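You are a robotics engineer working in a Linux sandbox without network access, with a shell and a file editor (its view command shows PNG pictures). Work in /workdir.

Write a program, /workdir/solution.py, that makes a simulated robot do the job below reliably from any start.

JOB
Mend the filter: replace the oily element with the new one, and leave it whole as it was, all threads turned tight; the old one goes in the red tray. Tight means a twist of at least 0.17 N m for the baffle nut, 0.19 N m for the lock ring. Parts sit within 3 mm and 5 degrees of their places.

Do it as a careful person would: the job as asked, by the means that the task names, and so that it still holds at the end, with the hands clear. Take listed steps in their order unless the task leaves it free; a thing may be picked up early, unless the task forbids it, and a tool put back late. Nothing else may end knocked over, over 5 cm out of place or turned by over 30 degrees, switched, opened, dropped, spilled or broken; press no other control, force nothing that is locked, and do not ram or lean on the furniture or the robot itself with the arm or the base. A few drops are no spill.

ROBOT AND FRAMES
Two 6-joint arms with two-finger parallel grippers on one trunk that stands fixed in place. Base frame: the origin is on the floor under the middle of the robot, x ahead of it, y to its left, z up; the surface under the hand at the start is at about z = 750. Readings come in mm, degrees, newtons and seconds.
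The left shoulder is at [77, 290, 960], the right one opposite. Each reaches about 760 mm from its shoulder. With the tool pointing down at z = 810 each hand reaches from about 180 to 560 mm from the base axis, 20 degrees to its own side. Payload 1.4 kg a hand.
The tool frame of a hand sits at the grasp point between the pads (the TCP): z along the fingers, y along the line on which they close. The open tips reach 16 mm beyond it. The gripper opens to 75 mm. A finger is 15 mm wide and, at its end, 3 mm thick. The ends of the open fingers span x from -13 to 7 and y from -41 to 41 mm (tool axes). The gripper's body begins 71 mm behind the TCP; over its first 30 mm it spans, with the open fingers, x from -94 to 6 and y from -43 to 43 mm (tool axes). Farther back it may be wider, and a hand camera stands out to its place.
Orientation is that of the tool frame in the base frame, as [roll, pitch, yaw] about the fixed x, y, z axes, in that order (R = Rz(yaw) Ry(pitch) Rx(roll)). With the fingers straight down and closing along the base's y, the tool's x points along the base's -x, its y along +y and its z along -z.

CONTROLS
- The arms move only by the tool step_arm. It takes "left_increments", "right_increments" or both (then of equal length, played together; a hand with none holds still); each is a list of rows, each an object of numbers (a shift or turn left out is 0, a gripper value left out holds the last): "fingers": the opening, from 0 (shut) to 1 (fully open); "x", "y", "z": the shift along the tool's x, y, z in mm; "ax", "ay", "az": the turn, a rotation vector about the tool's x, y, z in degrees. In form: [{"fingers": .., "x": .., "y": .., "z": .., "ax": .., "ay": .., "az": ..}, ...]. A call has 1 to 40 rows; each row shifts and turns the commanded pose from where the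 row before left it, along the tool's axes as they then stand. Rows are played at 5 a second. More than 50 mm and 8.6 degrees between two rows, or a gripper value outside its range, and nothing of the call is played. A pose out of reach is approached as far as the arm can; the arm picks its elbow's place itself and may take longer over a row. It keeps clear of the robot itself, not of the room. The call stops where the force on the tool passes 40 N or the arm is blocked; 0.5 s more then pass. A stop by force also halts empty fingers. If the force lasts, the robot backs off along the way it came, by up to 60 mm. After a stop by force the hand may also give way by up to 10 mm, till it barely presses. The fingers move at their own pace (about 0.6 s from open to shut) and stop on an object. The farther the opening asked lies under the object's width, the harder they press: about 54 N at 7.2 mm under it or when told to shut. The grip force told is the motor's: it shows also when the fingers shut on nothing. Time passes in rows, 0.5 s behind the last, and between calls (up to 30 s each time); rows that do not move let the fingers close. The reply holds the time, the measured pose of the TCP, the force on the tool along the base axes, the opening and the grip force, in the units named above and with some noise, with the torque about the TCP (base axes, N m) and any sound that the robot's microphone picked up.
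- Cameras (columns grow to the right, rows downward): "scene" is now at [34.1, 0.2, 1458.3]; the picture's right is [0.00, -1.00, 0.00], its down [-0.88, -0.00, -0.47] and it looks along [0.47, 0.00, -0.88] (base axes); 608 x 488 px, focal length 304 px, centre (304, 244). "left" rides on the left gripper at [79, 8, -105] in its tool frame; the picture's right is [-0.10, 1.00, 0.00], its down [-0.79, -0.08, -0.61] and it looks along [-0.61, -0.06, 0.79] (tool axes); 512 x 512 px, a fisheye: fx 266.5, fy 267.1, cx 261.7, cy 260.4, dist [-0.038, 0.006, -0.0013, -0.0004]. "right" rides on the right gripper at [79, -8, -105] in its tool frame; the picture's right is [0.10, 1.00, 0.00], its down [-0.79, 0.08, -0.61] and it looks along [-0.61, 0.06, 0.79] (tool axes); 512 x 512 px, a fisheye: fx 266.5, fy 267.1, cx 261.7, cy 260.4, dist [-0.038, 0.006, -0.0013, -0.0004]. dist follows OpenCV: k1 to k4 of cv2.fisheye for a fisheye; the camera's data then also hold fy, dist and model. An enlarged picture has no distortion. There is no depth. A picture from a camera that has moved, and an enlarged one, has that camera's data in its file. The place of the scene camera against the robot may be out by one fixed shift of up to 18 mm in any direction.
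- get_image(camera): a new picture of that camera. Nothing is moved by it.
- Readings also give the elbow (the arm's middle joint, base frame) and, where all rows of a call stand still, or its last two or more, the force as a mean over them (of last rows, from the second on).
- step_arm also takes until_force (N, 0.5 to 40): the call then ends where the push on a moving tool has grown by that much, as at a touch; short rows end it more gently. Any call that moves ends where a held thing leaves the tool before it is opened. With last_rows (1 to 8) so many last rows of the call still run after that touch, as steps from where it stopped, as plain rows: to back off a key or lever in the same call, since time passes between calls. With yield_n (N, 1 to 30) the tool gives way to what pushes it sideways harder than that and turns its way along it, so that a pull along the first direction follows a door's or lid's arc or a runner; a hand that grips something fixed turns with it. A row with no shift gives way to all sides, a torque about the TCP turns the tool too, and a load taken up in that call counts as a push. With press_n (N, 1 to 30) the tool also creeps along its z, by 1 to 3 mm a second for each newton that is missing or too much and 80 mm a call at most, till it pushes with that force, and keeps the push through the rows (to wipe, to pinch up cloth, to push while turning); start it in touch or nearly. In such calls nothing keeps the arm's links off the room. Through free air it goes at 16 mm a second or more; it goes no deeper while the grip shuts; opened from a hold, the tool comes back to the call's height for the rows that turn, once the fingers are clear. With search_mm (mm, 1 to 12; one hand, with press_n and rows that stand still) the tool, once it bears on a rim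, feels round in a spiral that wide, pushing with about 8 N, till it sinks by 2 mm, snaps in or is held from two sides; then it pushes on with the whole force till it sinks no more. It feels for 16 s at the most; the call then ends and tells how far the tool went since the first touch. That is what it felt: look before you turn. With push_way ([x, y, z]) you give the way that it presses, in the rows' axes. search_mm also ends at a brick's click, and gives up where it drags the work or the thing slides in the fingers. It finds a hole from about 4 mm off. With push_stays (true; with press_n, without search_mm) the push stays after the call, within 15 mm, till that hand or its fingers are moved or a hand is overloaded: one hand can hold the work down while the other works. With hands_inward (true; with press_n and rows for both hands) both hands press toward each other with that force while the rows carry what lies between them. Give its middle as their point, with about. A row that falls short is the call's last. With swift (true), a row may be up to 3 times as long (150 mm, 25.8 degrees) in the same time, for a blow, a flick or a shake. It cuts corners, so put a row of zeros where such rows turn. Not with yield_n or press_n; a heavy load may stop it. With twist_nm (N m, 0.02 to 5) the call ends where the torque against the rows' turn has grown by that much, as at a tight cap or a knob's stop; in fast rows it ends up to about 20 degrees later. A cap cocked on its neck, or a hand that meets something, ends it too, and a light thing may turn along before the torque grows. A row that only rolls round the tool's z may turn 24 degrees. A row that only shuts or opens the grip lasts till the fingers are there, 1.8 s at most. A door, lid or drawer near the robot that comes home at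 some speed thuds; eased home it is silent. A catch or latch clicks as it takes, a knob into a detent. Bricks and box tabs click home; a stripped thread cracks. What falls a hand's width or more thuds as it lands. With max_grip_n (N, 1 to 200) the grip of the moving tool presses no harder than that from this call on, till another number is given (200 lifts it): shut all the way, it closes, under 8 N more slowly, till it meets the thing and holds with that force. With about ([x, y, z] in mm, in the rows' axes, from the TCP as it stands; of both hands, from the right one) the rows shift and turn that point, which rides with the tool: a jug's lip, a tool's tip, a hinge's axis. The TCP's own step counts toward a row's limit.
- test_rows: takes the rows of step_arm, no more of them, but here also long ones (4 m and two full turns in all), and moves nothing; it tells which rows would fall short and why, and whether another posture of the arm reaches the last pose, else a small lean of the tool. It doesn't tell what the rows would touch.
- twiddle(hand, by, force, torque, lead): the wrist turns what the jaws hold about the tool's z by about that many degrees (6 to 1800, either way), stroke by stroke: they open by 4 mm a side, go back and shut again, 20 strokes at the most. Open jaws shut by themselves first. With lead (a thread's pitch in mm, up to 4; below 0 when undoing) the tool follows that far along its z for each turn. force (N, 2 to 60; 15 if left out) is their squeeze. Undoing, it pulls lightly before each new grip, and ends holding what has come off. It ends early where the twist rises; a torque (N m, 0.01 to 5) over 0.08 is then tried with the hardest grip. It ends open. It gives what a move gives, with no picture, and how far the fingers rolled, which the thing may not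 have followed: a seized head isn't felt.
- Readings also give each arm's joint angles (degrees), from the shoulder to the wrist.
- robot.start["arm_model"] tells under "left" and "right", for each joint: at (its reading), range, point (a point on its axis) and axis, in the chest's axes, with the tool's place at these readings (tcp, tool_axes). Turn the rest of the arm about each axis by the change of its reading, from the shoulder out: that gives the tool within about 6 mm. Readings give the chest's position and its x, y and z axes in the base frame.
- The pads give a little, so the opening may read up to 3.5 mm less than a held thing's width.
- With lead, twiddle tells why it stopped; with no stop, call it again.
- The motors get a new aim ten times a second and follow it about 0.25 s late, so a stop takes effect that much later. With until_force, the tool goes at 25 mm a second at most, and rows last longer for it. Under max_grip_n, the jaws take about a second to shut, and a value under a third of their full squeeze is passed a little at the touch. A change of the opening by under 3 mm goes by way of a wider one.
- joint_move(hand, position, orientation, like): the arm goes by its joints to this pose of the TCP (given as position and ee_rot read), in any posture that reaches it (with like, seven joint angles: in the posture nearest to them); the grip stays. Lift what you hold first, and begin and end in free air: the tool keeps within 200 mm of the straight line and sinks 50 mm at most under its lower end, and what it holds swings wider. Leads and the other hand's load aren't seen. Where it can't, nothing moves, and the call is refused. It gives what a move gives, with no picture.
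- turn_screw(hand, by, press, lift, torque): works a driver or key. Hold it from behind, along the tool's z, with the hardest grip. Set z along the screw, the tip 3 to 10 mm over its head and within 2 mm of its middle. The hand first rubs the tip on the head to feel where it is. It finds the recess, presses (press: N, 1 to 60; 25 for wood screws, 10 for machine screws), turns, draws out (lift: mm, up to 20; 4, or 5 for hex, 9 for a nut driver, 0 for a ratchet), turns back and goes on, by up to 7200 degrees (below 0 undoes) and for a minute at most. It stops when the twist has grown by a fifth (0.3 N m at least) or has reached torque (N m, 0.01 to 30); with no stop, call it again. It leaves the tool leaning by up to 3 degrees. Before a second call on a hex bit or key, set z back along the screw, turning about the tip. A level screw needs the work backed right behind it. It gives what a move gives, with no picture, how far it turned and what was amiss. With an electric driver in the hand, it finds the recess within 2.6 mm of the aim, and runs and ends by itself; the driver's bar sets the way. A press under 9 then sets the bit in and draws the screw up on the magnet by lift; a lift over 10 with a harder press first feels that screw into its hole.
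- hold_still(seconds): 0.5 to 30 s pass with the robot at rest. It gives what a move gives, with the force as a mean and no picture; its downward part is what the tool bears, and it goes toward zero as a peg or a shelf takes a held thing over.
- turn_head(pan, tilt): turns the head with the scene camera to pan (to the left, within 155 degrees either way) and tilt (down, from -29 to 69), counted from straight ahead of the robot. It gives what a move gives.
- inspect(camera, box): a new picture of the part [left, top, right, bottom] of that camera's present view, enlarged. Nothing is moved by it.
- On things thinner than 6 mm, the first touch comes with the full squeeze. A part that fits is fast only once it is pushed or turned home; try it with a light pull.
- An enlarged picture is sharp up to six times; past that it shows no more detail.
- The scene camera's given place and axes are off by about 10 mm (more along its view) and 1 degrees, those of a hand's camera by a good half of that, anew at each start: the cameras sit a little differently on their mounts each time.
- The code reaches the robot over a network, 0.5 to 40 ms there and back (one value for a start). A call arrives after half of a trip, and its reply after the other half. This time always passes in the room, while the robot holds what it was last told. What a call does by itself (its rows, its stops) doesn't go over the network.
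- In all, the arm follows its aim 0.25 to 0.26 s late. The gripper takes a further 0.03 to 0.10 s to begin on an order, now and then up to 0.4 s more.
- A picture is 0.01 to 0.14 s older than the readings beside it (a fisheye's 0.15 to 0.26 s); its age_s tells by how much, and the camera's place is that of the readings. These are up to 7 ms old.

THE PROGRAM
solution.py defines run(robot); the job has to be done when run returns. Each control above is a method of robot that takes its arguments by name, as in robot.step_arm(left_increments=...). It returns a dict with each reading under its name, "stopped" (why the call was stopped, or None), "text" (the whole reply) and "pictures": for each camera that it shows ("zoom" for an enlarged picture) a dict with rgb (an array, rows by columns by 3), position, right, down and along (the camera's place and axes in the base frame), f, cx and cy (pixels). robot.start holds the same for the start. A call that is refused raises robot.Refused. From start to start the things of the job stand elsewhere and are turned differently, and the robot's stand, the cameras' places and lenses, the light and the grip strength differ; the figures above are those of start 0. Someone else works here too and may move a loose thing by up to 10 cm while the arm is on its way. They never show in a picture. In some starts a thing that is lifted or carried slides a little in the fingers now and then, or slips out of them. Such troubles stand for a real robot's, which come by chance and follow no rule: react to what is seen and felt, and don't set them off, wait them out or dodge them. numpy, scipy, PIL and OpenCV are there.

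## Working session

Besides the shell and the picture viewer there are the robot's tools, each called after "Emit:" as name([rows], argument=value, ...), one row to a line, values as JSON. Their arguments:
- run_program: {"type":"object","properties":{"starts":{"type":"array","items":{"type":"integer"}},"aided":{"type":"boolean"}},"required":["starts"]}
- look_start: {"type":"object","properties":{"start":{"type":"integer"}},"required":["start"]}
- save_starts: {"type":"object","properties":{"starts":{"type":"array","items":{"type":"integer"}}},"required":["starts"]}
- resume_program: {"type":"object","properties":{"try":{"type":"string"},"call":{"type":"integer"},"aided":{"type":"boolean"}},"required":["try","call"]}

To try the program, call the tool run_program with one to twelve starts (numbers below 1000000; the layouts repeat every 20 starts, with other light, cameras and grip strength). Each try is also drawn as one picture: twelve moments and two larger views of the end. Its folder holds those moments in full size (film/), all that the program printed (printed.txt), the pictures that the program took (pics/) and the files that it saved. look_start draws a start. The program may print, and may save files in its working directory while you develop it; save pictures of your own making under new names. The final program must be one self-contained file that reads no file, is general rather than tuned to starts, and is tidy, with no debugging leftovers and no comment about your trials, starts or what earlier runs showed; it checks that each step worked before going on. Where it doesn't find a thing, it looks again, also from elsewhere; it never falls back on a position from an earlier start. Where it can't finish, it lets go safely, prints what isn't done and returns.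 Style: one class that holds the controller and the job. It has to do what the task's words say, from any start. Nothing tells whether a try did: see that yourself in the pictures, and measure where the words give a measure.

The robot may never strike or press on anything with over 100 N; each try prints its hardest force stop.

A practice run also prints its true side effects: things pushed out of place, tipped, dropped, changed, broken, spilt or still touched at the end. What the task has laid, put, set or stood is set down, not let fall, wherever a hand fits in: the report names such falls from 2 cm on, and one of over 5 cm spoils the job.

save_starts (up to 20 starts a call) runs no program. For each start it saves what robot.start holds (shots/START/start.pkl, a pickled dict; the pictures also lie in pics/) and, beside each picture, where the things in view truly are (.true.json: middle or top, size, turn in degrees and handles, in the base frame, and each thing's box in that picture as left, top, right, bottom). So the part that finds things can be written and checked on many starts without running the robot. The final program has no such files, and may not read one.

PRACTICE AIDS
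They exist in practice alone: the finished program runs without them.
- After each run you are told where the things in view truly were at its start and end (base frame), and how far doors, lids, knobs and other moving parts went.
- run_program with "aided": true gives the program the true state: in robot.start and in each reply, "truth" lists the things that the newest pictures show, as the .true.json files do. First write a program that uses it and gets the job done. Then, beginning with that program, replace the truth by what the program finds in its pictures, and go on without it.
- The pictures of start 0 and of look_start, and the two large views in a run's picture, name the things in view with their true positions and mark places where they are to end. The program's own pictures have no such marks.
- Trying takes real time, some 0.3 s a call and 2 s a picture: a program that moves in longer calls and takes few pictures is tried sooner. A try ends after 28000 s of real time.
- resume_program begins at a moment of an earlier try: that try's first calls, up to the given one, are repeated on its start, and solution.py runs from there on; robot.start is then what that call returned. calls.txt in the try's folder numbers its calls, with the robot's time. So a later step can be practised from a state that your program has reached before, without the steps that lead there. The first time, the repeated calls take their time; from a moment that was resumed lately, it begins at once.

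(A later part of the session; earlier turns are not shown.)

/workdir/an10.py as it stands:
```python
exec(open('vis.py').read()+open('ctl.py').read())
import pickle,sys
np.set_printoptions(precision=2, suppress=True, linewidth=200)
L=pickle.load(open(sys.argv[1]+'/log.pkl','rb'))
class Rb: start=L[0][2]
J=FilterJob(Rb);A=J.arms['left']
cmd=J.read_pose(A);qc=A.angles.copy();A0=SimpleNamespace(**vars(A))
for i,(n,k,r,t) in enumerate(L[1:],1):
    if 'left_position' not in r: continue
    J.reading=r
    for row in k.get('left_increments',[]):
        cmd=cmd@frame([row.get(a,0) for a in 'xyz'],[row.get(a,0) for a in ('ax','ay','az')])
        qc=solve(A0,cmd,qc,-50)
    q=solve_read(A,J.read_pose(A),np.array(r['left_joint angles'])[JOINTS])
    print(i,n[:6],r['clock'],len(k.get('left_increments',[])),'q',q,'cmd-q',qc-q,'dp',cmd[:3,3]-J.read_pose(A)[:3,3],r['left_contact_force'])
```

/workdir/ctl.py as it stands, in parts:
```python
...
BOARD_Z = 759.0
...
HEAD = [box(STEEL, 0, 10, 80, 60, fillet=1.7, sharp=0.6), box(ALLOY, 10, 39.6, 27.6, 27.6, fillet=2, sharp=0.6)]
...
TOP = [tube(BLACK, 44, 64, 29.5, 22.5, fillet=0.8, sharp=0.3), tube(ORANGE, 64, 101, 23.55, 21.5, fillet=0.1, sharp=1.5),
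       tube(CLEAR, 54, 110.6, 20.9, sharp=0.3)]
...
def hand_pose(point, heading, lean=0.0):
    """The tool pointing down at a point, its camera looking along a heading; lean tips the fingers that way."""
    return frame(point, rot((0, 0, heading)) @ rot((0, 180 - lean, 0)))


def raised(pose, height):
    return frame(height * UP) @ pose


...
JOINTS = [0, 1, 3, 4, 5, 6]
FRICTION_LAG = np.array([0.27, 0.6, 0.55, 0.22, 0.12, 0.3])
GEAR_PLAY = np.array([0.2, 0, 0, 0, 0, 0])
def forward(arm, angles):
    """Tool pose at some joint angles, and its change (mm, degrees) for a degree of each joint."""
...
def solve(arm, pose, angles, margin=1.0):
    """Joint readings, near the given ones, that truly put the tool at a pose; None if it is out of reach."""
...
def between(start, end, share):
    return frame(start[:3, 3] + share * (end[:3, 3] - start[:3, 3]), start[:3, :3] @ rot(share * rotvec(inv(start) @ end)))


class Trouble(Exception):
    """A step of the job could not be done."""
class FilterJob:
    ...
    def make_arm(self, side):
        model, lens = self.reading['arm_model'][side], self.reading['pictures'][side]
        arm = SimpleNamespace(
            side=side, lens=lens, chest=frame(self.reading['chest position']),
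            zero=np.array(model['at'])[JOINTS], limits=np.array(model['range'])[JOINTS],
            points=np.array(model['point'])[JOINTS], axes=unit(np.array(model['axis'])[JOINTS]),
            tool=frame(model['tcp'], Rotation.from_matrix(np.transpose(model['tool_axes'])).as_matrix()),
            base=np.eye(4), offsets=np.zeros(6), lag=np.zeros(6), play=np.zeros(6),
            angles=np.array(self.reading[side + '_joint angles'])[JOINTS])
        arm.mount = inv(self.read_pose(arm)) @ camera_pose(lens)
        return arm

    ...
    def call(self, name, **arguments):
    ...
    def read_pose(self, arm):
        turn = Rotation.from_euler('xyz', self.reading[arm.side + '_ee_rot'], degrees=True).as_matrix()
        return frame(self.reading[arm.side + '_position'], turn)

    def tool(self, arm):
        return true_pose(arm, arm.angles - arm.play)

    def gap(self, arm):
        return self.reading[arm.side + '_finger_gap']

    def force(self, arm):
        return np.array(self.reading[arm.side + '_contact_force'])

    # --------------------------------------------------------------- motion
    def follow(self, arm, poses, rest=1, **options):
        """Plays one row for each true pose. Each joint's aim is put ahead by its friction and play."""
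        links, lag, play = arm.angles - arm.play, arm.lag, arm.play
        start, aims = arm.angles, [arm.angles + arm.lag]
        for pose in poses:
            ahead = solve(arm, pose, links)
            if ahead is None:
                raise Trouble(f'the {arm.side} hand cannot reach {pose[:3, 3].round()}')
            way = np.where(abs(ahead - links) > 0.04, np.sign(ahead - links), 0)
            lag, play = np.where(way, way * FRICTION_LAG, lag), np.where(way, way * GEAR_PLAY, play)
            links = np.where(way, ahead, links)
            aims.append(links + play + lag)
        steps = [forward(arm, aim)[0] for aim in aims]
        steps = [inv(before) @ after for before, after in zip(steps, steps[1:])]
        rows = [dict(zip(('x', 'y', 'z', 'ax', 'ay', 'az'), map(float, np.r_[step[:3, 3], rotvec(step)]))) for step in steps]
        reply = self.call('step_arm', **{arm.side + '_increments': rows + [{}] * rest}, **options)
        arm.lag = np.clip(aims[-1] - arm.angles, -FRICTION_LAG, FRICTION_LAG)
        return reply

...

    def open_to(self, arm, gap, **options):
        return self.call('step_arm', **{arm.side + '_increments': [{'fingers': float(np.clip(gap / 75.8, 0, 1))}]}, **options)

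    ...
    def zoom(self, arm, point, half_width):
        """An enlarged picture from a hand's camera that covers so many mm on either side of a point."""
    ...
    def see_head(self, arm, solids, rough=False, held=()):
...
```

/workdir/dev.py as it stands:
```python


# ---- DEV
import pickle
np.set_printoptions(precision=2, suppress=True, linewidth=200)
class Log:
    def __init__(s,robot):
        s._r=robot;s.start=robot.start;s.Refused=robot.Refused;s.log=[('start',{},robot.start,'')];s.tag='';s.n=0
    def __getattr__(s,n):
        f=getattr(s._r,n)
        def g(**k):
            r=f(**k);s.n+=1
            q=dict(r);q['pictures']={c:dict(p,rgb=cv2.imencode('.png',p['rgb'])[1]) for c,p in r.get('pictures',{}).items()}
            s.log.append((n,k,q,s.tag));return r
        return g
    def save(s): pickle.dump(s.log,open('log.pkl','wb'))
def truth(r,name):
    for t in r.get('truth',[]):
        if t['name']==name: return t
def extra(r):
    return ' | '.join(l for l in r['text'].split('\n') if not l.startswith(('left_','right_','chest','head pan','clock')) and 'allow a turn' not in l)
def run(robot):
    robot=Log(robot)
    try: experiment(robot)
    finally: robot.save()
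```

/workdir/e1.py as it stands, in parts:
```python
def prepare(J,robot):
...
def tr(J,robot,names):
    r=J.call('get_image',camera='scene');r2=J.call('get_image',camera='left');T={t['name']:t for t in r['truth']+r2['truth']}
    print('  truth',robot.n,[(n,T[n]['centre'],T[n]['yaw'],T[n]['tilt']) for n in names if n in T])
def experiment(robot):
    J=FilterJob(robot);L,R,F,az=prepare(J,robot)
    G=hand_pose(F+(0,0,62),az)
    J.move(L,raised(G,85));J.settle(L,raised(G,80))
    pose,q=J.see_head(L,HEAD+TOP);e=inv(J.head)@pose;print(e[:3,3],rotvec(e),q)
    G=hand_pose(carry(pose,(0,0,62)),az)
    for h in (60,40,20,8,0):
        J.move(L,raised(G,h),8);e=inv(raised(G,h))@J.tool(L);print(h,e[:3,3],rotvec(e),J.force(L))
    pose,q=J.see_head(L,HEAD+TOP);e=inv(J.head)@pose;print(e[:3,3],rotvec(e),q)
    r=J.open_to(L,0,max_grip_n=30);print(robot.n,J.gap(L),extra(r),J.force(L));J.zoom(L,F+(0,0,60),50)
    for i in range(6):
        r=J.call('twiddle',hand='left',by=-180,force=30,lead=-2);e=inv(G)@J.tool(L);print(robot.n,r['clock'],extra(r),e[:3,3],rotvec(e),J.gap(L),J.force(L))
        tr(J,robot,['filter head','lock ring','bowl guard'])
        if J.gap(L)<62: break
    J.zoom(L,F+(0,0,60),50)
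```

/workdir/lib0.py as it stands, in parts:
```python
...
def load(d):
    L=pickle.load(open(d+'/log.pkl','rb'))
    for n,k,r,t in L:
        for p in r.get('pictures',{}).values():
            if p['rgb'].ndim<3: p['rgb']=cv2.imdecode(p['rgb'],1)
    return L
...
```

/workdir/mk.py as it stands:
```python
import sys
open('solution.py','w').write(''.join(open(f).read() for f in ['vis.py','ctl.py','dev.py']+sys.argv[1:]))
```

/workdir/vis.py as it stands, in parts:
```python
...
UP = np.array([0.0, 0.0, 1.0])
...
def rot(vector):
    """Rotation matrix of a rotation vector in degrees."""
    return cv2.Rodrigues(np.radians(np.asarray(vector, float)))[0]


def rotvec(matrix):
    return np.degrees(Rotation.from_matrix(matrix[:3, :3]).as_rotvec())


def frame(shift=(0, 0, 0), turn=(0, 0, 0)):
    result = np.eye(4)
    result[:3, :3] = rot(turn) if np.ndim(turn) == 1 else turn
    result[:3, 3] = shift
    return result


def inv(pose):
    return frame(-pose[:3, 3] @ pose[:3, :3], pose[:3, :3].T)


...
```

```bash
cd /workdir && python3 - <<'E'
s=open('ctl.py').read()
a=s.index("    def follow(");b=s.index("    def open_to(")
s=s[:a]+'''    def play(self, arm, aims, **options):
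        """Plays one row for each set of joint aims."""
        poses = [forward(arm, aim)[0] for aim in [arm.aim] + list(aims)]
        steps = [inv(before) @ after for before, after in zip(poses, poses[1:])]
        rows = [dict(zip(('x', 'y', 'z', 'ax', 'ay', 'az'), map(float, np.r_[step[:3, 3], rotvec(step)]))) for step in steps]
        reply = self.call('step_arm', **{arm.side + '_increments': rows}, **options)
        arm.aim = arm.angles if reply['stopped'] else aims[-1]
        return reply

    def follow(self, arm, poses, **options):
        """Plays one row for each true pose. Each joint's aim is put ahead by its friction and play."""
        links, aims = arm.angles - arm.play, []
        lead = np.clip(arm.aim - links, -FRICTION_LAG - GEAR_PLAY, FRICTION_LAG + GEAR_PLAY)
        for pose in poses:
            ahead = solve(arm, pose, links)
            if ahead is None:
                raise Trouble(f'the {arm.side} hand cannot reach {pose[:3, 3].round()}')
            way = np.where(abs(ahead - links) > 0.04, np.sign(ahead - links), 0)
            lead, links = np.where(way, way * (FRICTION_LAG + GEAR_PLAY), lead), np.where(way, ahead, links)
            aims.append(links + lead)
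        return self.play(arm, aims + aims[-1:], **options)

    def move(self, arm, pose, pace=25.0, **options):
        """A straight move at about pace mm a row."""
        start = self.tool(arm)
        count = max(np.linalg.norm(pose[:3, 3] - start[:3, 3]) / pace, np.linalg.norm(rotvec(inv(start) @ pose)) / 6)
        count = min(max(1, int(np.ceil(count))), 38)
        return self.follow(arm, [between(start, pose, (i + 1) / count) for i in range(count)], **options)

    def settle(self, arm, pose):
        """Rocks the joints about a pose, less and less, so that they come to rest in the middle of their friction."""
        middle = solve(arm, pose, arm.angles)
        swings = [(-1) ** i * size * ROCKING for i, size in enumerate((1.7, 1.55, 1.4, 1.3, 1.2, 1.1, 1.0, 0.9, 0.8, 0.6, 0))]
        self.play(arm, [middle + swing for swing in swings for _ in range(2)])

'''+s[b:]
s=s.replace("FRICTION_LAG = np.array([0.27, 0.6, 0.55, 0.22, 0.12, 0.3])","FRICTION_LAG = np.array([0.22, 0.55, 0.42, 0.3, 0.28, 0.3])\nROCKING = np.array([0.35, 0.7, 0.6, -0.35, 0.35, 0.35])")
s=s.replace("lag=np.zeros(6), ","").replace("        arm.mount = inv(self.read_pose(arm))","        arm.aim = arm.angles\n        arm.mount = inv(self.read_pose(arm))")
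open('ctl.py','w').write(s)
s=open('e1.py').read();open('e0.py','w').write(s[:s.index('def experiment')])
E
cat > e3.py <<'E'
def show(J,A,G,label):
    e=inv(G)@J.tool(A);r=J.reading
    print(J.robot.n,label,r['clock'],'err',G[:3,:3]@e[:3,3],rotvec(e),'F',J.force(A),r[A.side+'_wrist_torque'],'gap',J.gap(A),r['stopped'] or '',extra(r)[:80])
def arc(P,h0,h1,rise=0,step=6):
    n=int(np.ceil(abs(h1-h0)/step))
    return [hand_pose(P+UP*rise*(i+1)/n,h0+(h1-h0)*(i+1)/n) for i in range(n)]
def experiment(robot):
    J=FilterJob(robot);L,R,F,az=prepare(J,robot)
    G=hand_pose(F+(0,0,64),az-75)
    J.move(L,raised(G,70));J.settle(L,raised(G,70));show(J,L,raised(G,70),'hover')
    pose,q=J.see_head(L,HEAD+TOP);e=inv(J.head)@pose;print(e[:3,3],rotvec(e),q)
    P=F+(0,0,64);G=hand_pose(P,az-75)
    J.move(L,G,6);show(J,L,G,'down')
    for i in range(8):
        J.open_to(L,0,max_grip_n=25);show(J,L,G,'grip')
        for h0,h1 in ((-75,-45),(-45,75)) if i==0 else ((-75,75),):
            path=arc(P,az+h0,az+h1,1*(h1-h0)/150);J.follow(L,path);show(J,L,path[-1],'turned');P=path[-1][:3,3]
        J.open_to(L,75)
        tr(J,robot,['filter head','lock ring','bowl guard'])
        path=arc(P,az+75,az-75,0,7);J.follow(L,path);G=path[-1];show(J,L,G,'back')
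    J.zoom(L,F+(0,0,60),50)
E
python3 mk.py e0.py e3.py
```

```text
(no output)
```

Emit:
run_program(starts=[0], aided=true)

```text
start 0: the program ran to its end; ended at 177 s after 85 calls; force stops 0; side effects: none; picture: runs/009_start0/film.png
truly, at the start (base frame, mm): filter head middle [368.0, 60.0, 812.0], turned -80.0 degrees; new element middle [479.0, 135.0, 772.0], turned 27.0 degrees; baffle middle [368.0, 60.0, 849.0], turned -80.0 degrees; filter bowl middle [368.0, 60.0, 843.0], turned -80.0 degrees; bowl guard middle [368.0, 60.0, 838.0], turned -80.0 degrees; baffle nut middle [368.0, 60.0, 859.0], turned -80.0 degrees; lock ring middle [368.0, 60.0, 813.0], turned -80.0 degrees; red tray top [562.0, -158.0, 763.0], turned -46.0 degrees; filter kit board middle [445.0, 35.0, 757.0], turned -46.0 degrees; scrap tray middle [562.0, -158.0, 771.0], turned -46.0 degrees; air filter leaflet middle [564.0, 326.0, 883.0], turned -45.0 degrees
truly, at the end (base frame, mm): filter head middle [368.0, 60.0, 812.0], turned -80.0 degrees; new element middle [479.0, 135.0, 772.0], turned 27.0 degrees; baffle middle [368.0, 60.0, 849.0], turned -80.0 degrees; filter bowl middle [368.0, 60.0, 843.0], turned -77.0 degrees; bowl guard middle [367.0, 60.0, 838.0], turned -75.0 degrees; baffle nut middle [368.0, 60.0, 859.0], turned -80.0 degrees; lock ring middle [368.0, 60.0, 819.0], turned 33.0 degrees; oily element middle [368.0, 60.0, 832.0], turned -80.0 degrees; red tray top [562.0, -158.0, 763.0], turned -46.0 degrees; filter kit board middle [445.0, 35.0, 757.0], turned -46.0 degrees; scrap tray middle [562.0, -158.0, 771.0], turned -46.0 degrees; air filter leaflet middle [564.0, 326.0, 883.0], turned -45.0 degrees
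-80.0, 0)]
53 back 108.4 err [ 0.9   4.25 -2.8 ] [ 0.2   0.24 -0.23] F [ 4.5 -2.6 -0.1] [0.06, 0.04, 0.01] gap 74.3  
54 grip 110.0 err [ 0.55  3.97 -3.04] [0.36 0.26 0.09] F [ 1.1 -0.7  0.3] [-0.04, -0.05, 0.04] gap 58.9  
55 turned 115.7 err [-3.66 -1.17 -3.02] [0.06 1.68 1.23] F [ 2.5 -3.8 -1.1] [-0.45, -0.32, -0.08] gap 58.6  
  truth 58 [('filter head', [368.0, 60.0, 812.0], -80.0, 0), ('lock ring', [368.0, 60.0, 817.0], 156.0, 0), ('bowl guard', [368.0, 60.0, 838.0], -80.0, 0)]
59 back 121.8 err [ 2.09  3.38 -1.92] [ 0.46  0.36 -0.1 ] F [ 4.4 -2.5 -0.8] [0.03, 0.01, 0.04] gap 74.9  
60 grip 123.3 err [ 0.5   3.91 -1.86] [ 0.41  0.36 -0.01] F [ 3.4 -2.9  1. ] [-0.02, 0.02, 0.02] gap 59.4  
61 turned 129.1 err [-3.52 -0.87 -2.19] [-0.01  1.97  1.46] F [ 1.9 -3.3 -1.5] [-0.39, -0.29, -0.04] gap 59.4  
  truth 64 [('filter head', [368.0, 60.0, 812.0], -80.0, 0), ('lock ring', [368.0, 60.0, 817.0], -55.0, 0), ('bowl guard', [368.0, 60.0, 838.0], -80.0, 0)]
65 back 135.2 err [ 2.59  3.63 -3.3 ] [ 0.44  0.35 -0.09] F [ 4.5 -2.7 -1.5] [0.0, 0.03, 0.03] gap 74.3  
66 grip 136.8 err [ 0.91  4.76 -3.38] [ 0.5   0.34 -0.09] F [ 6.8 -6.3 -0.2] [0.34, 0.44, 0.12] gap 58.5  
67 turned 142.6 err [-3.99 -1.33 -3.6 ] [0.06 2.08 1.64] F [ 4.3 -5.7 -0.8] [-0.39, -0.36, -0.07] gap 58.6  
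  truth 70 [('filter head', [368.0, 60.0, 812.0], -80.0, 0), ('lock ring', [368.0, 60.0, 818.0], 93.0, 0), ('bowl guard', [368.0, 60.0, 838.0], -80.0, 0)]
71 back 148.7 err [ 2.63  4.99 -2.87] [0.15 0.27 0.1 ] F [ 3.2 -2.2 -0.1] [0.01, 0.03, 0.04] gap 74.6  
72 grip 150.2 err [ 1.37  5.8  -3.21] [0.43 0.28 0.14] F [ 0.1 -0.5  0.6] [0.13, 0.1, 0.1] gap 59.4  
73 turned 155.9 err [-4.93 -1.97 -3.19] [0.12 2.41 1.18] F [ 5.5 -6.2 -1.3] [-0.1, 0.01, -0.09] gap 58.9  
  truth 76 [('filter head', [368.0, 60.0, 812.0], -80.0, 0), ('lock ring', [368.0, 60.0, 819.0], -118.0, 0), ('bowl guard', [368.0, 60.0, 838.0], -80.0, 0)]
77 back 162.0 err [ 2.87  5.78 -2.78] [0.32 0.37 0.09] F [ 3.8 -3.  -0.7] [0.04, 0.06, 0.09] gap 74.2  
78 grip 163.6 err [ 1.6   6.38 -2.96] [0.58 0.47 0.18] F [ 3.7 -2.5  0. ] [0.2, 0.36, 0.05] gap 59.2  
79 turned 169.5 err [-3.6  -1.07 -0.96] [-0.09  2.07  0.64] F [ 6.  -5.1 -0.7] [-0.08, 0.06, -0.02] gap 59.1  
  truth 82 [('filter head', [368.0, 60.0, 812.0], -80.0, 0), ('lock ring', [368.0, 60.0, 819.0], 35.0, 0), ('bowl guard', [367.0, 60.0, 838.0], -74.0, 0)]
83 back 176.0 err [ 3.63  7.08 -3.28] [ 0.34  0.36 -0.  ] F [ 0.8 -0.5 -0.3] [0.04, -0.06, 0.03] gap 74.2
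```

```bash
cd /workdir && head -32 runs/009_start0/printed.txt
```

```text
mount [4.37 5.98 0.51] [-0.53  0.46 -0.22] 0.91
[-11.79  -2.5    0.76] [-2.34  1.72 -0.29] 0.9113477247209978
calib [ 0.14 -0.78 -0.78 -1.21  0.53  0.42 -9.83 -2.23 -8.17  0.01 -0.08 -0.01 -0.   -0.01 -0.  ] [0. 0. 0. 0. 0. 0.]
[ 1.02 -0.4  -1.01] [-0.07  0.12 -0.09] 0.9017452000954839
calib [ -0.16   0.77  -0.99  -2.78   0.2    0.15 -15.86   0.8    3.5    0.35  -0.14   0.01   0.01   0.02  -0.  ] [0.21 0.04 0.15 0.   0.04 0.03]
[-0.7   0.07 -0.23] [-0.09  0.07  0.03] 0.8747469488314732
calib [ -0.47   1.04  -1.42  -2.68   0.05  -0.18 -18.19  -0.33   3.82   0.48  -0.18   0.04  -0.    -0.01   0.01] [0.18 0.07 0.04 0.05 0.04 0.03]
[ 2.25 -0.31 -0.09] [-0.14 -0.23 -0.16] 0.8602035974085688
calib [ -0.52   1.17   0.11  -3.88   0.08  -0.15 -16.75  -1.69   8.01   0.26  -0.61   0.04   0.04   0.05   0.05] [0.5  0.28 0.13 0.06 0.06 0.08]
[-0.33 -0.82 -0.08] [-0.16  0.06  0.14] 0.8625917909761708
calib [ -0.49   0.86   0.07  -3.76   0.14  -0.17 -16.56  -1.69   6.76   0.26  -0.44   0.04  -0.02   0.11   0.03] [0.51 0.33 0.17 0.06 0.07 0.07]
[-1.01  1.2   0.07] [-0.05 -0.13  0.49] 0.8685705443889805
calib [ -0.54   1.08  -0.51  -3.54   0.2   -0.21 -18.32  -1.42   6.6    0.3   -0.32   0.04  -0.01   0.13   0.07] [0.71 0.51 0.11 0.06 0.07 0.18]
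31 hover 61.6 err [-1.53 -0.39 -3.02] [0.34 0.02 0.02] F [-4.1  4.1 -2.1] [-0.02, -0.05, 0.02] gap 74.2  
[ 0.97 -1.74 -0.22] [-0.17 -0.06 -0.03] 0.8487724972850771
34 down 66.0 err [-1.54  0.75  0.51] [-0.01 -0.02 -0.19] F [ 0.5 -1.   1.2] [0.02, 0.04, -0.04] gap 74.2  
35 grip 67.5 err [-1.18  1.58 -1.53] [ 0.17  0.12 -0.12] F [-0.9 -1.1  1.6] [0.03, 0.05, 0.02] gap 58.5  
36 turned 69.2 err [-1.92  1.47 -1.77] [0.28 0.49 0.95] F [-4.4  2.4 -0.7] [0.15, 0.17, -0.08] gap 58.5  
37 turned 74.0 err [-2.16 -0.29 -1.45] [0.1  0.74 0.26] F [ 3.7 -2.1 -0.5] [-0.26, -0.05, -0.07] gap 58.5  
  truth 40 [('filter head', [368.0, 60.0, 812.0], -80.0, 0), ('lock ring', [368.0, 60.0, 814.0], 69.0, 0), ('bowl guard', [368.0, 60.0, 838.0], -80.0, 0)]
41 back 80.1 err [-0.14  3.01 -2.96] [ 0.31  0.32 -0.12] F [-0.3  0.1 -0.9] [-0.03, -0.01, 0.08] gap 74.6  
42 grip 81.8 err [-0.53  2.98 -2.88] [ 0.39  0.25 -0.17] F [ 2.1 -0.8 -0.3] [-0.01, -0.01, 0.04] gap 59.1  
43 turned 88.1 err [-2.89 -0.66 -2.8 ] [-0.12  1.2   0.9 ] F [ 2.2 -1.8  0. ] [-0.33, -0.29, -0.09] gap 58.8  
  truth 46 [('filter head', [368.0, 60.0, 812.0], -80.0, 0), ('lock ring', [368.0, 60.0, 815.0], -142.0, 0), ('bowl guard', [368.0, 60.0, 838.0], -80.0, 0)]
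47 back 94.2 err [ 0.76  2.43 -2.45] [ 0.17  0.23 -0.13] F [ 3.5 -3.  -0.8] [0.0, 0.03, 0.0] gap 74.0  
48 grip 95.8 err [-0.18  2.87 -2.52] [ 0.44  0.21 -0.17] F [ 1.7 -1.8  0. ] [0.03, -0.01, 0.02] gap 59.1  
49 turned 101.5 err [-2.75 -0.35 -2.87] [-0.11  1.32  0.44] F [ 4.2 -3.3 -1.3] [-0.18, -0.04, -0.07] gap 59.1  
  truth 52 [('filter head', [368.0, 60.0, 812.0], -80.0, 0), ('lock ring', [368.0, 60.0, 816.0], 7.0, 0), ('bowl guard', [368.0, 60.0, 838.0], -80.0, 0)]
53 back 108.4 err [ 0.9   4.25 -2.8 ] [ 0.2   0.24 -0.23] F [ 4.5 -2.6 -0.1] [0.06, 0.04, 0.01] gap 74.3  
54 grip 110.0 err [ 0.55  3.97 -3.04] [0.36 0.26 0.09] F [ 1.1 -0.7  0.3] [-0.04, -0.05, 0.04] gap 58.9  
55 turned 115.7 err [-3.66 -1.17 -3.02] [0.06 1.68 1.23] F [ 2.5 -3.8 -1.1] [-0.45, -0.32, -0.08] gap 58.6  
  truth 58 [('filter head', [368.0, 60.0, 812.0], -80.0, 0), ('lock ring', [368.0, 60.0, 817.0], 156.0, 0), ('bowl guard', [368.0, 60.0, 838.0], -80.0, 0)]
```

```bash
cd /workdir && python3 an10.py runs/009_start0 | cut -c1-200 | awk '{print}' | head -60
```

```text
1 step_a 2.6 0 q [29.24 11.82 89.25 78.81 90.43 29.36] cmd-q [ 0.06 -0.02 -0.05 -0.01 -0.03  0.04] dp [0.  0.1 0. ] [-0.2, -0.3, 0.0]
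2 step_a 4.3 6 q [ 24.33  -1.97 113.63  68.62  90.18  54.46] cmd-q [-0.34 -0.8   0.75 -0.58 -0.44  0.37] dp [-0.58  0.17  0.11] [2.6, -2.5, 1.1]
3 step_a 5.8 5 q [ 24.34   3.1  127.74  49.29  90.17  54.57] cmd-q [-0.34  0.68  0.29 -0.35 -0.42  0.24] dp [-0.98  0.44 -3.4 ] [0.3, -1.0, 1.3]
4 step_a 7.1 1 q [ 24.17   3.57 128.04  48.92  90.01  54.69] cmd-q [-0.17  0.21 -0.01  0.03 -0.27  0.12] dp [-0.28 -0.06 -0.5 ] [2.0, -0.4, 1.4]
5 hold_s 8.1 0 q [ 24.16   3.56 128.04  48.92  90.02  54.67] cmd-q [-0.15  0.21 -0.01  0.02 -0.27  0.13] dp [-0.28 -0.16 -0.5 ] [1.0, -1.8, 1.0]
7 step_a 9.1 1 q [ 24.19   3.57 128.04  48.97  90.04  54.7 ] cmd-q [-0.18  0.2  -0.01 -0.02 -0.3   0.11] dp [-0.08 -0.16 -0.5 ] [-0.8, -0.3, -0.1]
8 hold_s 10.1 0 q [ 24.19   3.57 128.04  48.97  90.04  54.7 ] cmd-q [-0.18  0.2  -0.01 -0.02 -0.3   0.11] dp [-0.08 -0.16 -0.5 ] [-1.0, 0.1, 0.8]
10 step_a 26.2 4 q [ 24.68  -1.29 117.9   63.67  89.95  54.49] cmd-q [ 0.16 -0.7  -0.5   0.33 -0.17 -0.26] dp [ 0.77 -1.48  4.82] [-0.7, 0.2, -3.3]
11 step_a 27.1 1 q [ 24.74  -1.26 117.75  63.82  89.96  54.46] cmd-q [ 0.09 -0.73 -0.35  0.17 -0.19 -0.23] dp [ 0.77 -1.28  4.32] [-0.6, 1.1, -2.2]
12 step_a 30.3 13 q [38.03 37.6  68.71 73.7  90.31  0.33] cmd-q [ 0.18  0.88 -1.09  0.72 -0.02 -0.64] dp [ 0.39 -1.3  -1.17] [-4.5, 4.1, -1.2]
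13 hold_s 31.3 0 q [38.04 37.6  68.7  73.7  90.31  0.33] cmd-q [ 0.17  0.87 -1.08  0.72 -0.02 -0.65] dp [ 0.39 -1.2  -1.17] [-4.8, 4.0, -2.6]
15 step_a 35.5 13 q [30.72 34.13 77.42 71.63 89.38 62.77] cmd-q [-0.33 -0.86  0.19 -0.03 -0.23  0.25] dp [1.13 1.04 4.94] [4.4, -3.1, 0.5]
16 hold_s 36.5 0 q [30.71 34.17 77.41 71.64 89.35 62.76] cmd-q [-0.32 -0.89  0.2  -0.03 -0.19  0.26] dp [1.13 1.04 5.04] [3.8, -2.1, 0.5]
18 step_a 40.1 10 q [33.59 26.09 80.56 76.51 89.64 15.48] cmd-q [ 0.02 -0.98  0.64  0.36  0.05 -0.72] dp [-3.2   2.78  3.49] [4.9, -2.6, 0.8]
19 hold_s 41.1 0 q [33.59 26.11 80.54 76.55 89.62 15.48] cmd-q [ 0.02 -1.01  0.66  0.32  0.07 -0.72] dp [-3.1   2.78  3.49] [4.5, -2.4, 1.1]
21 step_a 44.0 9 q [ 41.78  26.24  88.35  54.19  85.29 -16.  ] cmd-q [ 0.18  0.34  0.61 -0.5  -0.37 -0.24] dp [-2.36 -0.73 -4.77] [0.2, 2.2, 0.3]
22 hold_s 45.0 0 q [ 41.8   26.22  88.39  54.16  85.29 -15.99] cmd-q [ 0.16  0.36  0.57 -0.47 -0.37 -0.25] dp [-2.26 -0.63 -4.77] [-0.9, 0.8, 0.9]
24 step_a 48.1 10 q [ 42.51  33.55  77.71  71.83  89.08 -65.99] cmd-q [ 0.12  0.54 -0.41  0.17  0.52 -0.31] dp [ 1.35 -0.16 -1.46] [-1.1, 1.5, -0.1]
25 hold_s 49.1 0 q [ 42.52  33.56  77.69  71.87  89.08 -65.95] cmd-q [ 0.11  0.53 -0.39  0.13  0.51 -0.35] dp [ 1.45 -0.16 -1.46] [-2.9, 2.5, -1.0]
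27 step_a 52.2 10 q [ 42.83  31.23  82.23  70.02  89.42 -15.33] cmd-q [-0.27 -1.15  0.51 -0.21  0.18  0.44] dp [0.72 1.83 4.69] [3.1, -4.5, 0.8]
28 hold_s 53.2 0 q [ 42.82  31.24  82.21  70.05  89.42 -15.34] cmd-q [-0.26 -1.16  0.53 -0.24  0.18  0.45] dp [0.72 1.73 4.69] [2.6, -3.9, 0.2]
30 step_a 56.7 11 q [ 42.44  33.72  81.34  68.32  89.36 -70.47] cmd-q [-0.47  0.29  0.7  -0.58 -0.29 -0.62] dp [ 0.67  2.75 -5.01] [-1.3, -0.9, 1.1]
31 step_a 61.6 22 q [ 42.45  33.69  81.78  67.85  89.27 -70.68] cmd-q [-0.06 -0.26 -0.16  0.19  0.08 -0.12] dp [0.73 0.27 2.48] [-4.1, 4.1, -2.1]
32 hold_s 62.6 0 q [ 42.47  33.68  81.59  68.06  89.28 -70.72] cmd-q [-0.09 -0.25  0.03 -0.02  0.08 -0.07] dp [0.73 0.47 1.58] [-1.2, 1.6, -0.9]
34 step_a 66.0 13 q [ 42.41  38.13  90.35  54.5   89.35 -70.49] cmd-q [-0.34  0.92  0.05 -0.2   0.29 -0.3 ] dp [ 0.89  3.49 -5.88] [0.5, -1.0, 1.2]
35 step_a 67.5 1 q [ 42.32  38.45  90.35  54.4   89.42 -70.65] cmd-q [-0.26  0.6   0.05 -0.1   0.21 -0.15] dp [ 0.49  2.69 -3.88] [-0.9, -1.1, 1.6]
36 step_a 69.2 6 q [ 40.82  42.54  83.25  57.77  89.49 -43.23] cmd-q [-0.46  0.48 -0.7   0.18 -0.42  1.13] dp [ 1.81  0.05 -0.79] [-4.4, 2.4, -0.7]
37 step_a 74.0 21 q [30.59 39.08 89.25 54.95 88.66 67.24] cmd-q [-0.24 -0.6   0.13 -0.07  0.44  0.66] dp [2.71 1.48 3.03] [3.7, -2.1, -0.5]
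38 step_a 74.9 1 q [30.55 39.14 89.17 55.07 88.61 67.47] cmd-q [-0.2  -0.66  0.21 -0.19  0.48  0.42] dp [2.61 1.48 3.03] [1.1, -0.8, -0.9]
41 step_a 80.1 23 q [ 42.54  38.64  90.17  54.59  89.56 -70.83] cmd-q [ 0.34 -0.78  0.14 -0.1   0.09 -0.19] dp [ 0.   -2.74  4.53] [-0.3, 0.1, -0.9]
42 step_a 81.8 1 q [ 42.52  38.63  90.15  54.67  89.47 -70.78] cmd-q [ 0.36 -0.77  0.16 -0.19  0.18 -0.24] dp [ 0.3  -2.84  4.43] [2.1, -0.8, -0.3]
43 step_a 88.1 26 q [30.58 39.48 88.74 55.45 88.32 66.57] cmd-q [-0.23 -1.1   0.56 -0.39  0.77  1.32] dp [3.4  1.89 4.22] [2.2, -1.8, 0.0]
44 step_a 89.0 1 q [30.42 39.28 88.97 55.25 88.74 67.15] cmd-q [-0.07 -0.9   0.33 -0.2   0.35  0.74] dp [2.   0.29 4.22] [4.4, -2.4, -0.4]
47 step_a 94.2 23 q [ 42.5   38.57  89.89  54.78  89.52 -70.86] cmd-q [ 0.38 -0.81  0.34 -0.11  0.12 -0.16] dp [-0.9  -2.13  4.03] [3.5, -3.0, -0.8]
48 step_a 95.8 1 q [ 42.47  38.59  89.88  55.02  89.42 -70.82] cmd-q [ 0.41 -0.83  0.35 -0.35  0.23 -0.2 ] dp [-0.1  -2.73  4.03] [1.7, -1.8, 0.0]
49 step_a 101.5 26 q [30.46 39.36 88.75 55.6  88.21 66.93] cmd-q [-0.12 -1.07  0.46 -0.36  0.88  0.96] dp [3.29 1.6  4.32] [4.2, -3.3, -1.3]
50 step_a 103.3 1 q [30.59 39.45 88.7  55.7  88.05 66.77] cmd-q [-0.24 -1.15  0.5  -0.46  1.04  1.12] dp [4.39 2.4  4.52] [0.8, -0.4, 0.2]
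53 step_a 108.4 23 q [ 42.29  38.32  90.16  54.78  89.53 -70.96] cmd-q [ 0.58 -0.66 -0.02  0.07  0.12 -0.06] dp [-1.01 -3.91  4.42] [4.5, -2.6, -0.1]
54 step_a 110.0 1 q [ 42.35  38.42  90.06  54.94  89.49 -71.23] cmd-q [ 0.52 -0.75  0.08 -0.09  0.16  0.21] dp [-0.71 -3.61  4.62] [1.1, -0.7, 0.3]
55 step_a 115.7 26 q [30.5  39.34 88.65 55.71 87.81 66.17] cmd-q [-0.15 -1.14  0.47 -0.3   1.28  1.72] dp [4.18 2.41 4.41] [2.5, -3.8, -1.1]
56 step_a 116.6 1 q [30.28 39.06 88.69 54.87 88.41 67.14] cmd-q [ 0.07 -0.85  0.43  0.55  0.68  0.74] dp [-1.42  2.31  3.71] [0.6, -1.1, 0.2]
59 step_a 121.8 23 q [ 42.29  38.68  89.09  55.78  89.56 -71.1 ] cmd-q [ 0.59 -1.11  0.96 -0.75  0.09  0.07] dp [-2.21 -3.    3.41] [4.4, -2.5, -0.8]
60 step_a 123.3 1 q [ 42.39  38.3   89.74  55.46  89.57 -71.09] cmd-q [ 0.48 -0.73  0.31 -0.43  0.08  0.07] dp [-0.61 -3.6   3.41] [3.4, -2.9, 1.0]
61 step_a 129.1 26 q [30.37 39.38 88.18 56.32 87.58 65.8 ] cmd-q [-0.02 -1.27  0.84 -0.72  1.52  2.09] dp [4.07 2.12 3.5 ] [1.9, -3.3, -1.5]
62 step_a 130.0 1 q [30.15 39.22 88.4  55.87 88.48 66.86] cmd-q [ 0.19 -1.11  0.62 -0.27  0.61  1.02] dp [ 0.57 -0.18  4.3 ] [3.5, -2.8, -0.7]
65 step_a 135.2 23 q [ 42.22  38.73  89.1   55.7   89.55 -71.18] cmd-q [ 0.66 -1.25  0.86 -0.48  0.1   0.16] dp [-2.72 -3.18  4.81] [4.5, -2.7, -1.5]
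66 step_a 136.8 1 q [ 42.24  38.38  89.73  55.48  89.52 -71.16] cmd-q [ 0.63 -0.9   0.23 -0.26  0.13  0.13] dp [-1.02 -4.38  4.91] [6.8, -6.3, -0.2]
67 step_a 142.6 26 q [30.42 39.4  88.27 56.19 87.45 65.67] cmd-q [-0.07 -1.38  0.66 -0.41  1.64  2.22] dp [4.47 2.64 4.9 ] [4.3, -5.7, -0.8]
68 step_a 143.5 1 q [30.21 39.15 88.42 55.96 88.7  66.64] cmd-q [ 0.13 -1.13  0.51 -0.18  0.39  1.24] dp [ 0.87 -0.66  5.  ] [3.8, -2.8, -0.6]
71 step_a 148.7 23 q [ 42.08  38.13  89.76  55.33  89.57 -71.5 ] cmd-q [ 0.79 -0.75  0.1   0.06  0.08  0.47] dp [-2.73 -4.56  4.5 ] [3.2, -2.2, -0.1]
72 step_a 150.2 1 q [ 42.03  38.09  89.92  55.48  89.49 -71.54] cmd-q [ 0.84 -0.7  -0.06 -0.09  0.16  0.52] dp [-1.73 -5.66  4.8 ] [0.1, -0.5, 0.6]
73 step_a 155.9 26 q [30.4  39.19 88.36 56.39 87.12 66.11] cmd-q [-0.06 -1.26  0.48 -0.43  1.97  1.77] dp [5.46 3.25 4.49] [5.5, -6.2, -1.3]
74 step_a 156.8 1 q [29.98 39.26 88.36 56.36 88.44 66.47] cmd-q [ 0.36 -1.34  0.48 -0.4   0.65  1.42] dp [ 1.76 -2.15  6.09] [3.0, -2.6, -0.4]
77 step_a 162.0 23 q [ 42.    38.14  89.5   55.78  89.61 -71.58] cmd-q [ 0.88 -0.84  0.27 -0.2   0.04  0.56] dp [-2.93 -5.35  4.4 ] [3.8, -3.0, -0.7]
78 step_a 163.6 1 q [ 42.06  38.11  89.62  55.97  89.62 -71.61] cmd-q [ 0.81 -0.81  0.16 -0.39  0.02  0.59] dp [-1.73 -5.95  4.5 ] [3.7, -2.5, 0.0]
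79 step_a 169.5 26 q [30.33 38.97 87.86 57.16 87.51 66.58] cmd-q [ 0.01 -1.14  0.89 -1.01  1.58  1.3 ] dp [4.05 2.36 2.29] [6.0, -5.1, -0.7]
80 step_a 170.8 1 q [30.41 38.99 87.91 57.11 87.26 66.52] cmd-q [-0.07 -1.16  0.84 -0.96  1.83  1.37] dp [4.95 3.26 2.39] [3.3, -2.1, 0.1]
83 step_a 176.0 23 q [ 41.78  38.06  89.5   55.87  89.6  -71.7 ] cmd-q [ 1.09 -0.86  0.18 -0.11  0.05  0.67] dp [-3.74 -6.53  4.89] [0.8, -0.5, -0.3]
84 hold_s 177.0 0 q [ 41.81  38.03  89.51  55.85  89.61 -71.68] cmd-q [ 1.06 -0.82  0.17 -0.08  0.04  0.65] dp [-3.74 -6.33  4.69] [2.1, -2.6, -0.5]
```

```bash
cd /workdir && cat > an12.py <<'E'
exec(open('vis.py').read()+open('ctl.py').read())
import pickle,sys
np.set_printoptions(precision=2, suppress=True, linewidth=200)
L=pickle.load(open(sys.argv[1]+'/log.pkl','rb'))
class Rb: start=L[0][2]
J=FilterJob(Rb);A=J.arms['left']
def test(name,f):
    J.reading=L[0][2];cmd=J.read_pose(A);out=[]
    for i,(n,k,r,t) in enumerate(L[1:],1):
        if 'left_position' not in r: continue
        J.reading=r
        for row in k.get('left_increments',[]):
            cmd=cmd@f(np.array([row.get(a,0) for a in 'xyz'],float),np.array([row.get(a,0) for a in ('ax','ay','az')],float))
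        if i in (7,32,41,53,65,83): out.append(cmd[:3,3]-J.read_pose(A)[:3,3])
    print(name,*out,rotvec(inv(J.read_pose(A))@cmd))
test('plain',lambda s,t:frame(s,t))
test('after',lambda s,t:frame(rot(t)@s,t))
test('half',lambda s,t:frame(rot(t/2)@s,t))
test('r1',lambda s,t:frame(s.round(1),t))
test('r1r1',lambda s,t:frame(s.round(1),t.round(1)))
for th in (.05,.1,.2,.3,.5):
    test('dead%s'%th,lambda s,t:frame(s*(np.linalg.norm(s)>th),t))
for row in L[43][1]['left_increments']: print(np.array(list(row.values())))
for row in L[47][1]['left_increments']: print(np.array(list(row.values())))
E
python3 an12.py runs/009_start0
```

```text
plain [-0.08 -0.16 -0.5 ] [0.73 0.47 1.58] [ 0.   -2.74  4.53] [-1.01 -3.91  4.42] [-2.72 -3.18  4.81] [-3.74 -6.53  4.89] [-0.68 -0.15  0.42]
after [-3.49 -4.87 -0.53] [-17.98 -18.15   5.4 ] [-18.57 -20.79   8.62] [-20.65 -20.89   9.05] [-23.41 -19.1    9.97] [-26.01 -20.86  10.84] [-0.68 -0.15  0.42]
half [-1.85 -2.47 -0.52] [-8.56 -8.91  3.51] [ -9.22 -11.84   6.59] [-10.76 -12.47   6.75] [-13.01 -11.2    7.41] [-14.82 -13.75   7.88] [-0.68 -0.15  0.42]
r1 [-0.14 -0.23 -0.69] [ 0.46 -0.04  1.07] [ 0.03 -2.48  4.25] [ 0.07 -2.51  4.05] [-0.39 -0.65  4.54] [ 0.26 -2.17  4.79] [-0.68 -0.15  0.42]
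r1r1 [-0.36 -0.01 -0.62] [-0.45 -0.03  0.94] [-1.78 -1.6   4.07] [-1.74 -1.63  3.8 ] [-2.22  0.24  4.23] [-1.63 -1.26  4.39] [ 1.35  0.26 -3.05]
dead0.05 [-0.08 -0.16 -0.5 ] [0.73 0.47 1.58] [ 0.   -2.74  4.53] [-1.01 -3.91  4.42] [-2.72 -3.18  4.81] [-3.74 -6.53  4.89] [-0.68 -0.15  0.42]
dead0.1 [-0.08 -0.16 -0.5 ] [0.73 0.47 1.58] [ 0.   -2.74  4.53] [-1.01 -3.91  4.42] [-2.72 -3.18  4.81] [-3.74 -6.53  4.89] [-0.68 -0.15  0.42]
dead0.2 [-0.08 -0.16 -0.5 ] [0.73 0.47 1.58] [-0.08 -2.5   5.3 ] [-1.26 -3.19  6.73] [-3.13 -1.97  8.66] [-4.39 -4.6  11.06] [-0.68 -0.15  0.42]
dead0.3 [-0.08 -0.16 -0.5 ] [0.73 0.47 1.58] [-0.84 -2.8   4.36] [-3.65 -4.39  4.42] [-7.16 -4.08  4.99] [-10.87  -8.06   5.36] [-0.68 -0.15  0.42]
dead0.5 [-0.08 -0.16 -0.5 ] [0.73 0.47 1.58] [-0.87 -2.27  3.24] [-3.7 -2.7  1.2] [-7.24 -1.24 -0.34] [-10.98  -3.49  -3.14] [-0.68 -0.15  0.42]
[-1.82 -0.98  3.86  1.02 -0.22 -6.59]
[ 5.38  1.91 -0.38  0.02 -0.07 -6.86]
[-0.12 -0.05 -0.31  0.01 -0.02 -6.  ]
[-0.13 -0.06 -0.29  0.01 -0.02 -6.  ]
[-0.13 -0.07 -0.27  0.02 -0.02 -6.  ]
[-0.13 -0.09 -0.25  0.02 -0.02 -6.  ]
[-0.13 -0.1  -0.23  0.02 -0.02 -6.  ]
[-0.12 -0.12 -0.21  0.03 -0.02 -6.  ]
[-0.12 -0.13 -0.19  0.03 -0.02 -6.  ]
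[-0.11 -0.14 -0.16  0.03 -0.01 -6.  ]
[-0.09 -0.15 -0.14  0.03 -0.01 -6.  ]
[-0.08 -0.15 -0.11  0.03 -0.01 -6.  ]
[-0.26 -0.14 -0.27  0.03 -0.07 -6.  ]
[ 4.84 -0.02  3.23 -0.03  0.95 -6.01]
[-4.7  -0.83 -7.05  0.33 -1.73 -5.97]
[-0.01 -0.15  0.    0.03  0.   -6.  ]
[ 0.   -0.14  0.03  0.03  0.   -6.  ]
[ 0.02 -0.13  0.06  0.02  0.01 -6.  ]
[ 0.03 -0.11  0.08  0.02  0.01 -6.  ]
[ 0.04 -0.1   0.11  0.02  0.01 -6.  ]
[ 0.05 -0.08  0.13  0.02  0.01 -6.  ]
[ 0.05 -0.06  0.16  0.02  0.01 -6.  ]
[ 0.05 -0.04  0.18  0.01  0.01 -6.  ]
[ 0.04 -0.02  0.2   0.01  0.01 -6.  ]
[ 0.03 -0.01  0.22  0.01  0.01 -6.  ]
[0. 0. 0. 0. 0. 0.]
[ 3.77 -0.45  3.99 -1.06 -0.2   8.25]
[-0.09  0.05 -0.29 -0.01 -0.02  6.82]
[-0.1   0.07 -0.27 -0.02 -0.02  6.82]
[-0.1   0.09 -0.24 -0.02 -0.02  6.82]
[-0.1   0.11 -0.21 -0.03 -0.02  6.82]
[-0.1   0.13 -0.18 -0.03 -0.02  6.82]
[-0.09  0.14 -0.15 -0.03 -0.02  6.82]
[-0.07  0.16 -0.12 -0.04 -0.01  6.82]
[-0.06  0.17 -0.08 -0.04 -0.01  6.82]
[-0.04  0.18 -0.05 -0.04 -0.01  6.82]
[-0.17  0.16 -0.16 -0.04 -0.05  6.82]
[ 0.01  0.15 -3.68 -0.1  -0.81  6.82]
[ 0.02  0.17  0.06 -0.03  0.    6.82]
[ 0.05  0.16  0.09 -0.03  0.01  6.82]
[ 0.07  0.15  0.13 -0.03  0.01  6.82]
[ 0.08  0.13  0.16 -0.02  0.01  6.82]
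[ 0.09  0.11  0.19 -0.02  0.01  6.82]
[ 0.1   0.09  0.22 -0.02  0.01  6.82]
[ 0.1   0.06  0.25 -0.01  0.02  6.82]
[ 0.1   0.04  0.28 -0.01  0.01  6.82]
[ 0.09  0.02  0.3  -0.01  0.01  6.82]
[ 0.07 -0.    0.32 -0.01  0.01  6.82]
[0. 0. 0. 0. 0. 0.]
```

```bash
cd /workdir && python3 - <<'E'
s=open('ctl.py').read()
a=s.index("        poses = [forward(arm, aim)[0] for aim in [arm.aim]");b=s.index("    def follow(")
s=s[:a]+'''        rows = []
        for aim in aims:
            step = inv(arm.command) @ forward(arm, aim)[0]
            row = np.r_[step[:3, 3], rotvec(step)].round(1)
            rows.append(dict(zip(('x', 'y', 'z', 'ax', 'ay', 'az'), row.tolist())))
            arm.command = arm.command @ frame(row[:3], row[3:])
        reply = self.call('step_arm', **{arm.side + '_increments': rows}, **options)
        arm.aim = aims[-1]
        if reply['stopped']:
            arm.aim, arm.command = arm.angles, self.read_pose(arm)
        return reply

'''+s[b:]
s=s.replace("        arm.aim = arm.angles\n        arm.mount","        arm.aim, arm.command = arm.angles, self.read_pose(arm)\n        arm.mount")
open('ctl.py','w').write(s)
s=open('e3.py').read();open('e0.py','a').write(s[:s.index('def experiment')])
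E
cat > e4.py <<'E'
ALL=['filter head','lock ring','bowl guard','filter bowl','baffle nut','baffle','oily element','new element']
def strokes(J,L,robot,P,az,n,force,wide,rise,names):
    for i in range(n):
        J.open_to(L,0,max_grip_n=force)
        path=arc(P,az-75,az+75,rise);J.follow(L,path);show(J,L,path[-1],'turned');P=path[-1][:3,3]
        J.open_to(L,wide)
        tr(J,robot,names)
        path=arc(P,az+75,az-75,0,7);J.follow(L,path)
def experiment(robot):
    J=FilterJob(robot);L,R,F,az=prepare(J,robot)
    G=hand_pose(F+(0,0,64),az-75)
    J.move(L,raised(G,70));J.move(L,G,6);show(J,L,G,'down')
    strokes(J,L,robot,F+(0,0,64),az,8,25,75,.8,['lock ring'])
    G=hand_pose(F+(0,0,119),az)
    J.move(L,raised(G,10),10);J.move(L,G,3);J.settle(L,G);show(J,L,G,'bowl')
    J.open_to(L,0,max_grip_n=25);show(J,L,G,'grip');J.zoom(L,F+(0,0,80),60)
    J.move(L,raised(G,20),4);show(J,L,G,'lift');tr(J,robot,ALL[:4])
    J.move(L,raised(G,85),6);show(J,L,G,'lift');J.zoom(L,F+(0,0,130),80);tr(J,robot,ALL[:4])
    S=np.array([265,205,BOARD_Z]);G2=hand_pose(S+(0,0,65),az)
    J.move(L,raised(G2,139));J.move(L,raised(G2,25));J.zoom(L,S+(0,0,30),60);tr(J,robot,ALL[:4])
    J.move(L,G2,3);show(J,L,G2,'set');J.open_to(L,75);J.move(L,raised(G2,40));J.zoom(L,S+(0,0,30),60);tr(J,robot,ALL[:4])
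    J.move(L,raised(G2,110))
    for d,yaw,lean in (((0,0,140),0,0),((-40,40,110),0,0),((-70,55,70),0,20)):
        J.move(L,hand_pose(F+d,az+yaw,lean));J.zoom(L,F+(0,0,75),45)
    J.move(L,hand_pose(F+(-70,55,140),az));G=hand_pose(F+(0,0,112),az-75)
    J.move(L,raised(G,25));J.move(L,G,4);J.settle(L,G);show(J,L,G,'nut');J.open_to(L,40)
    strokes(J,L,robot,F+(0,0,112),az,8,25,40,.4,['baffle nut'])
    J.zoom(L,F+(0,0,95),35)
E
python3 mk.py e0.py e4.py
```

```text
(no output)
```

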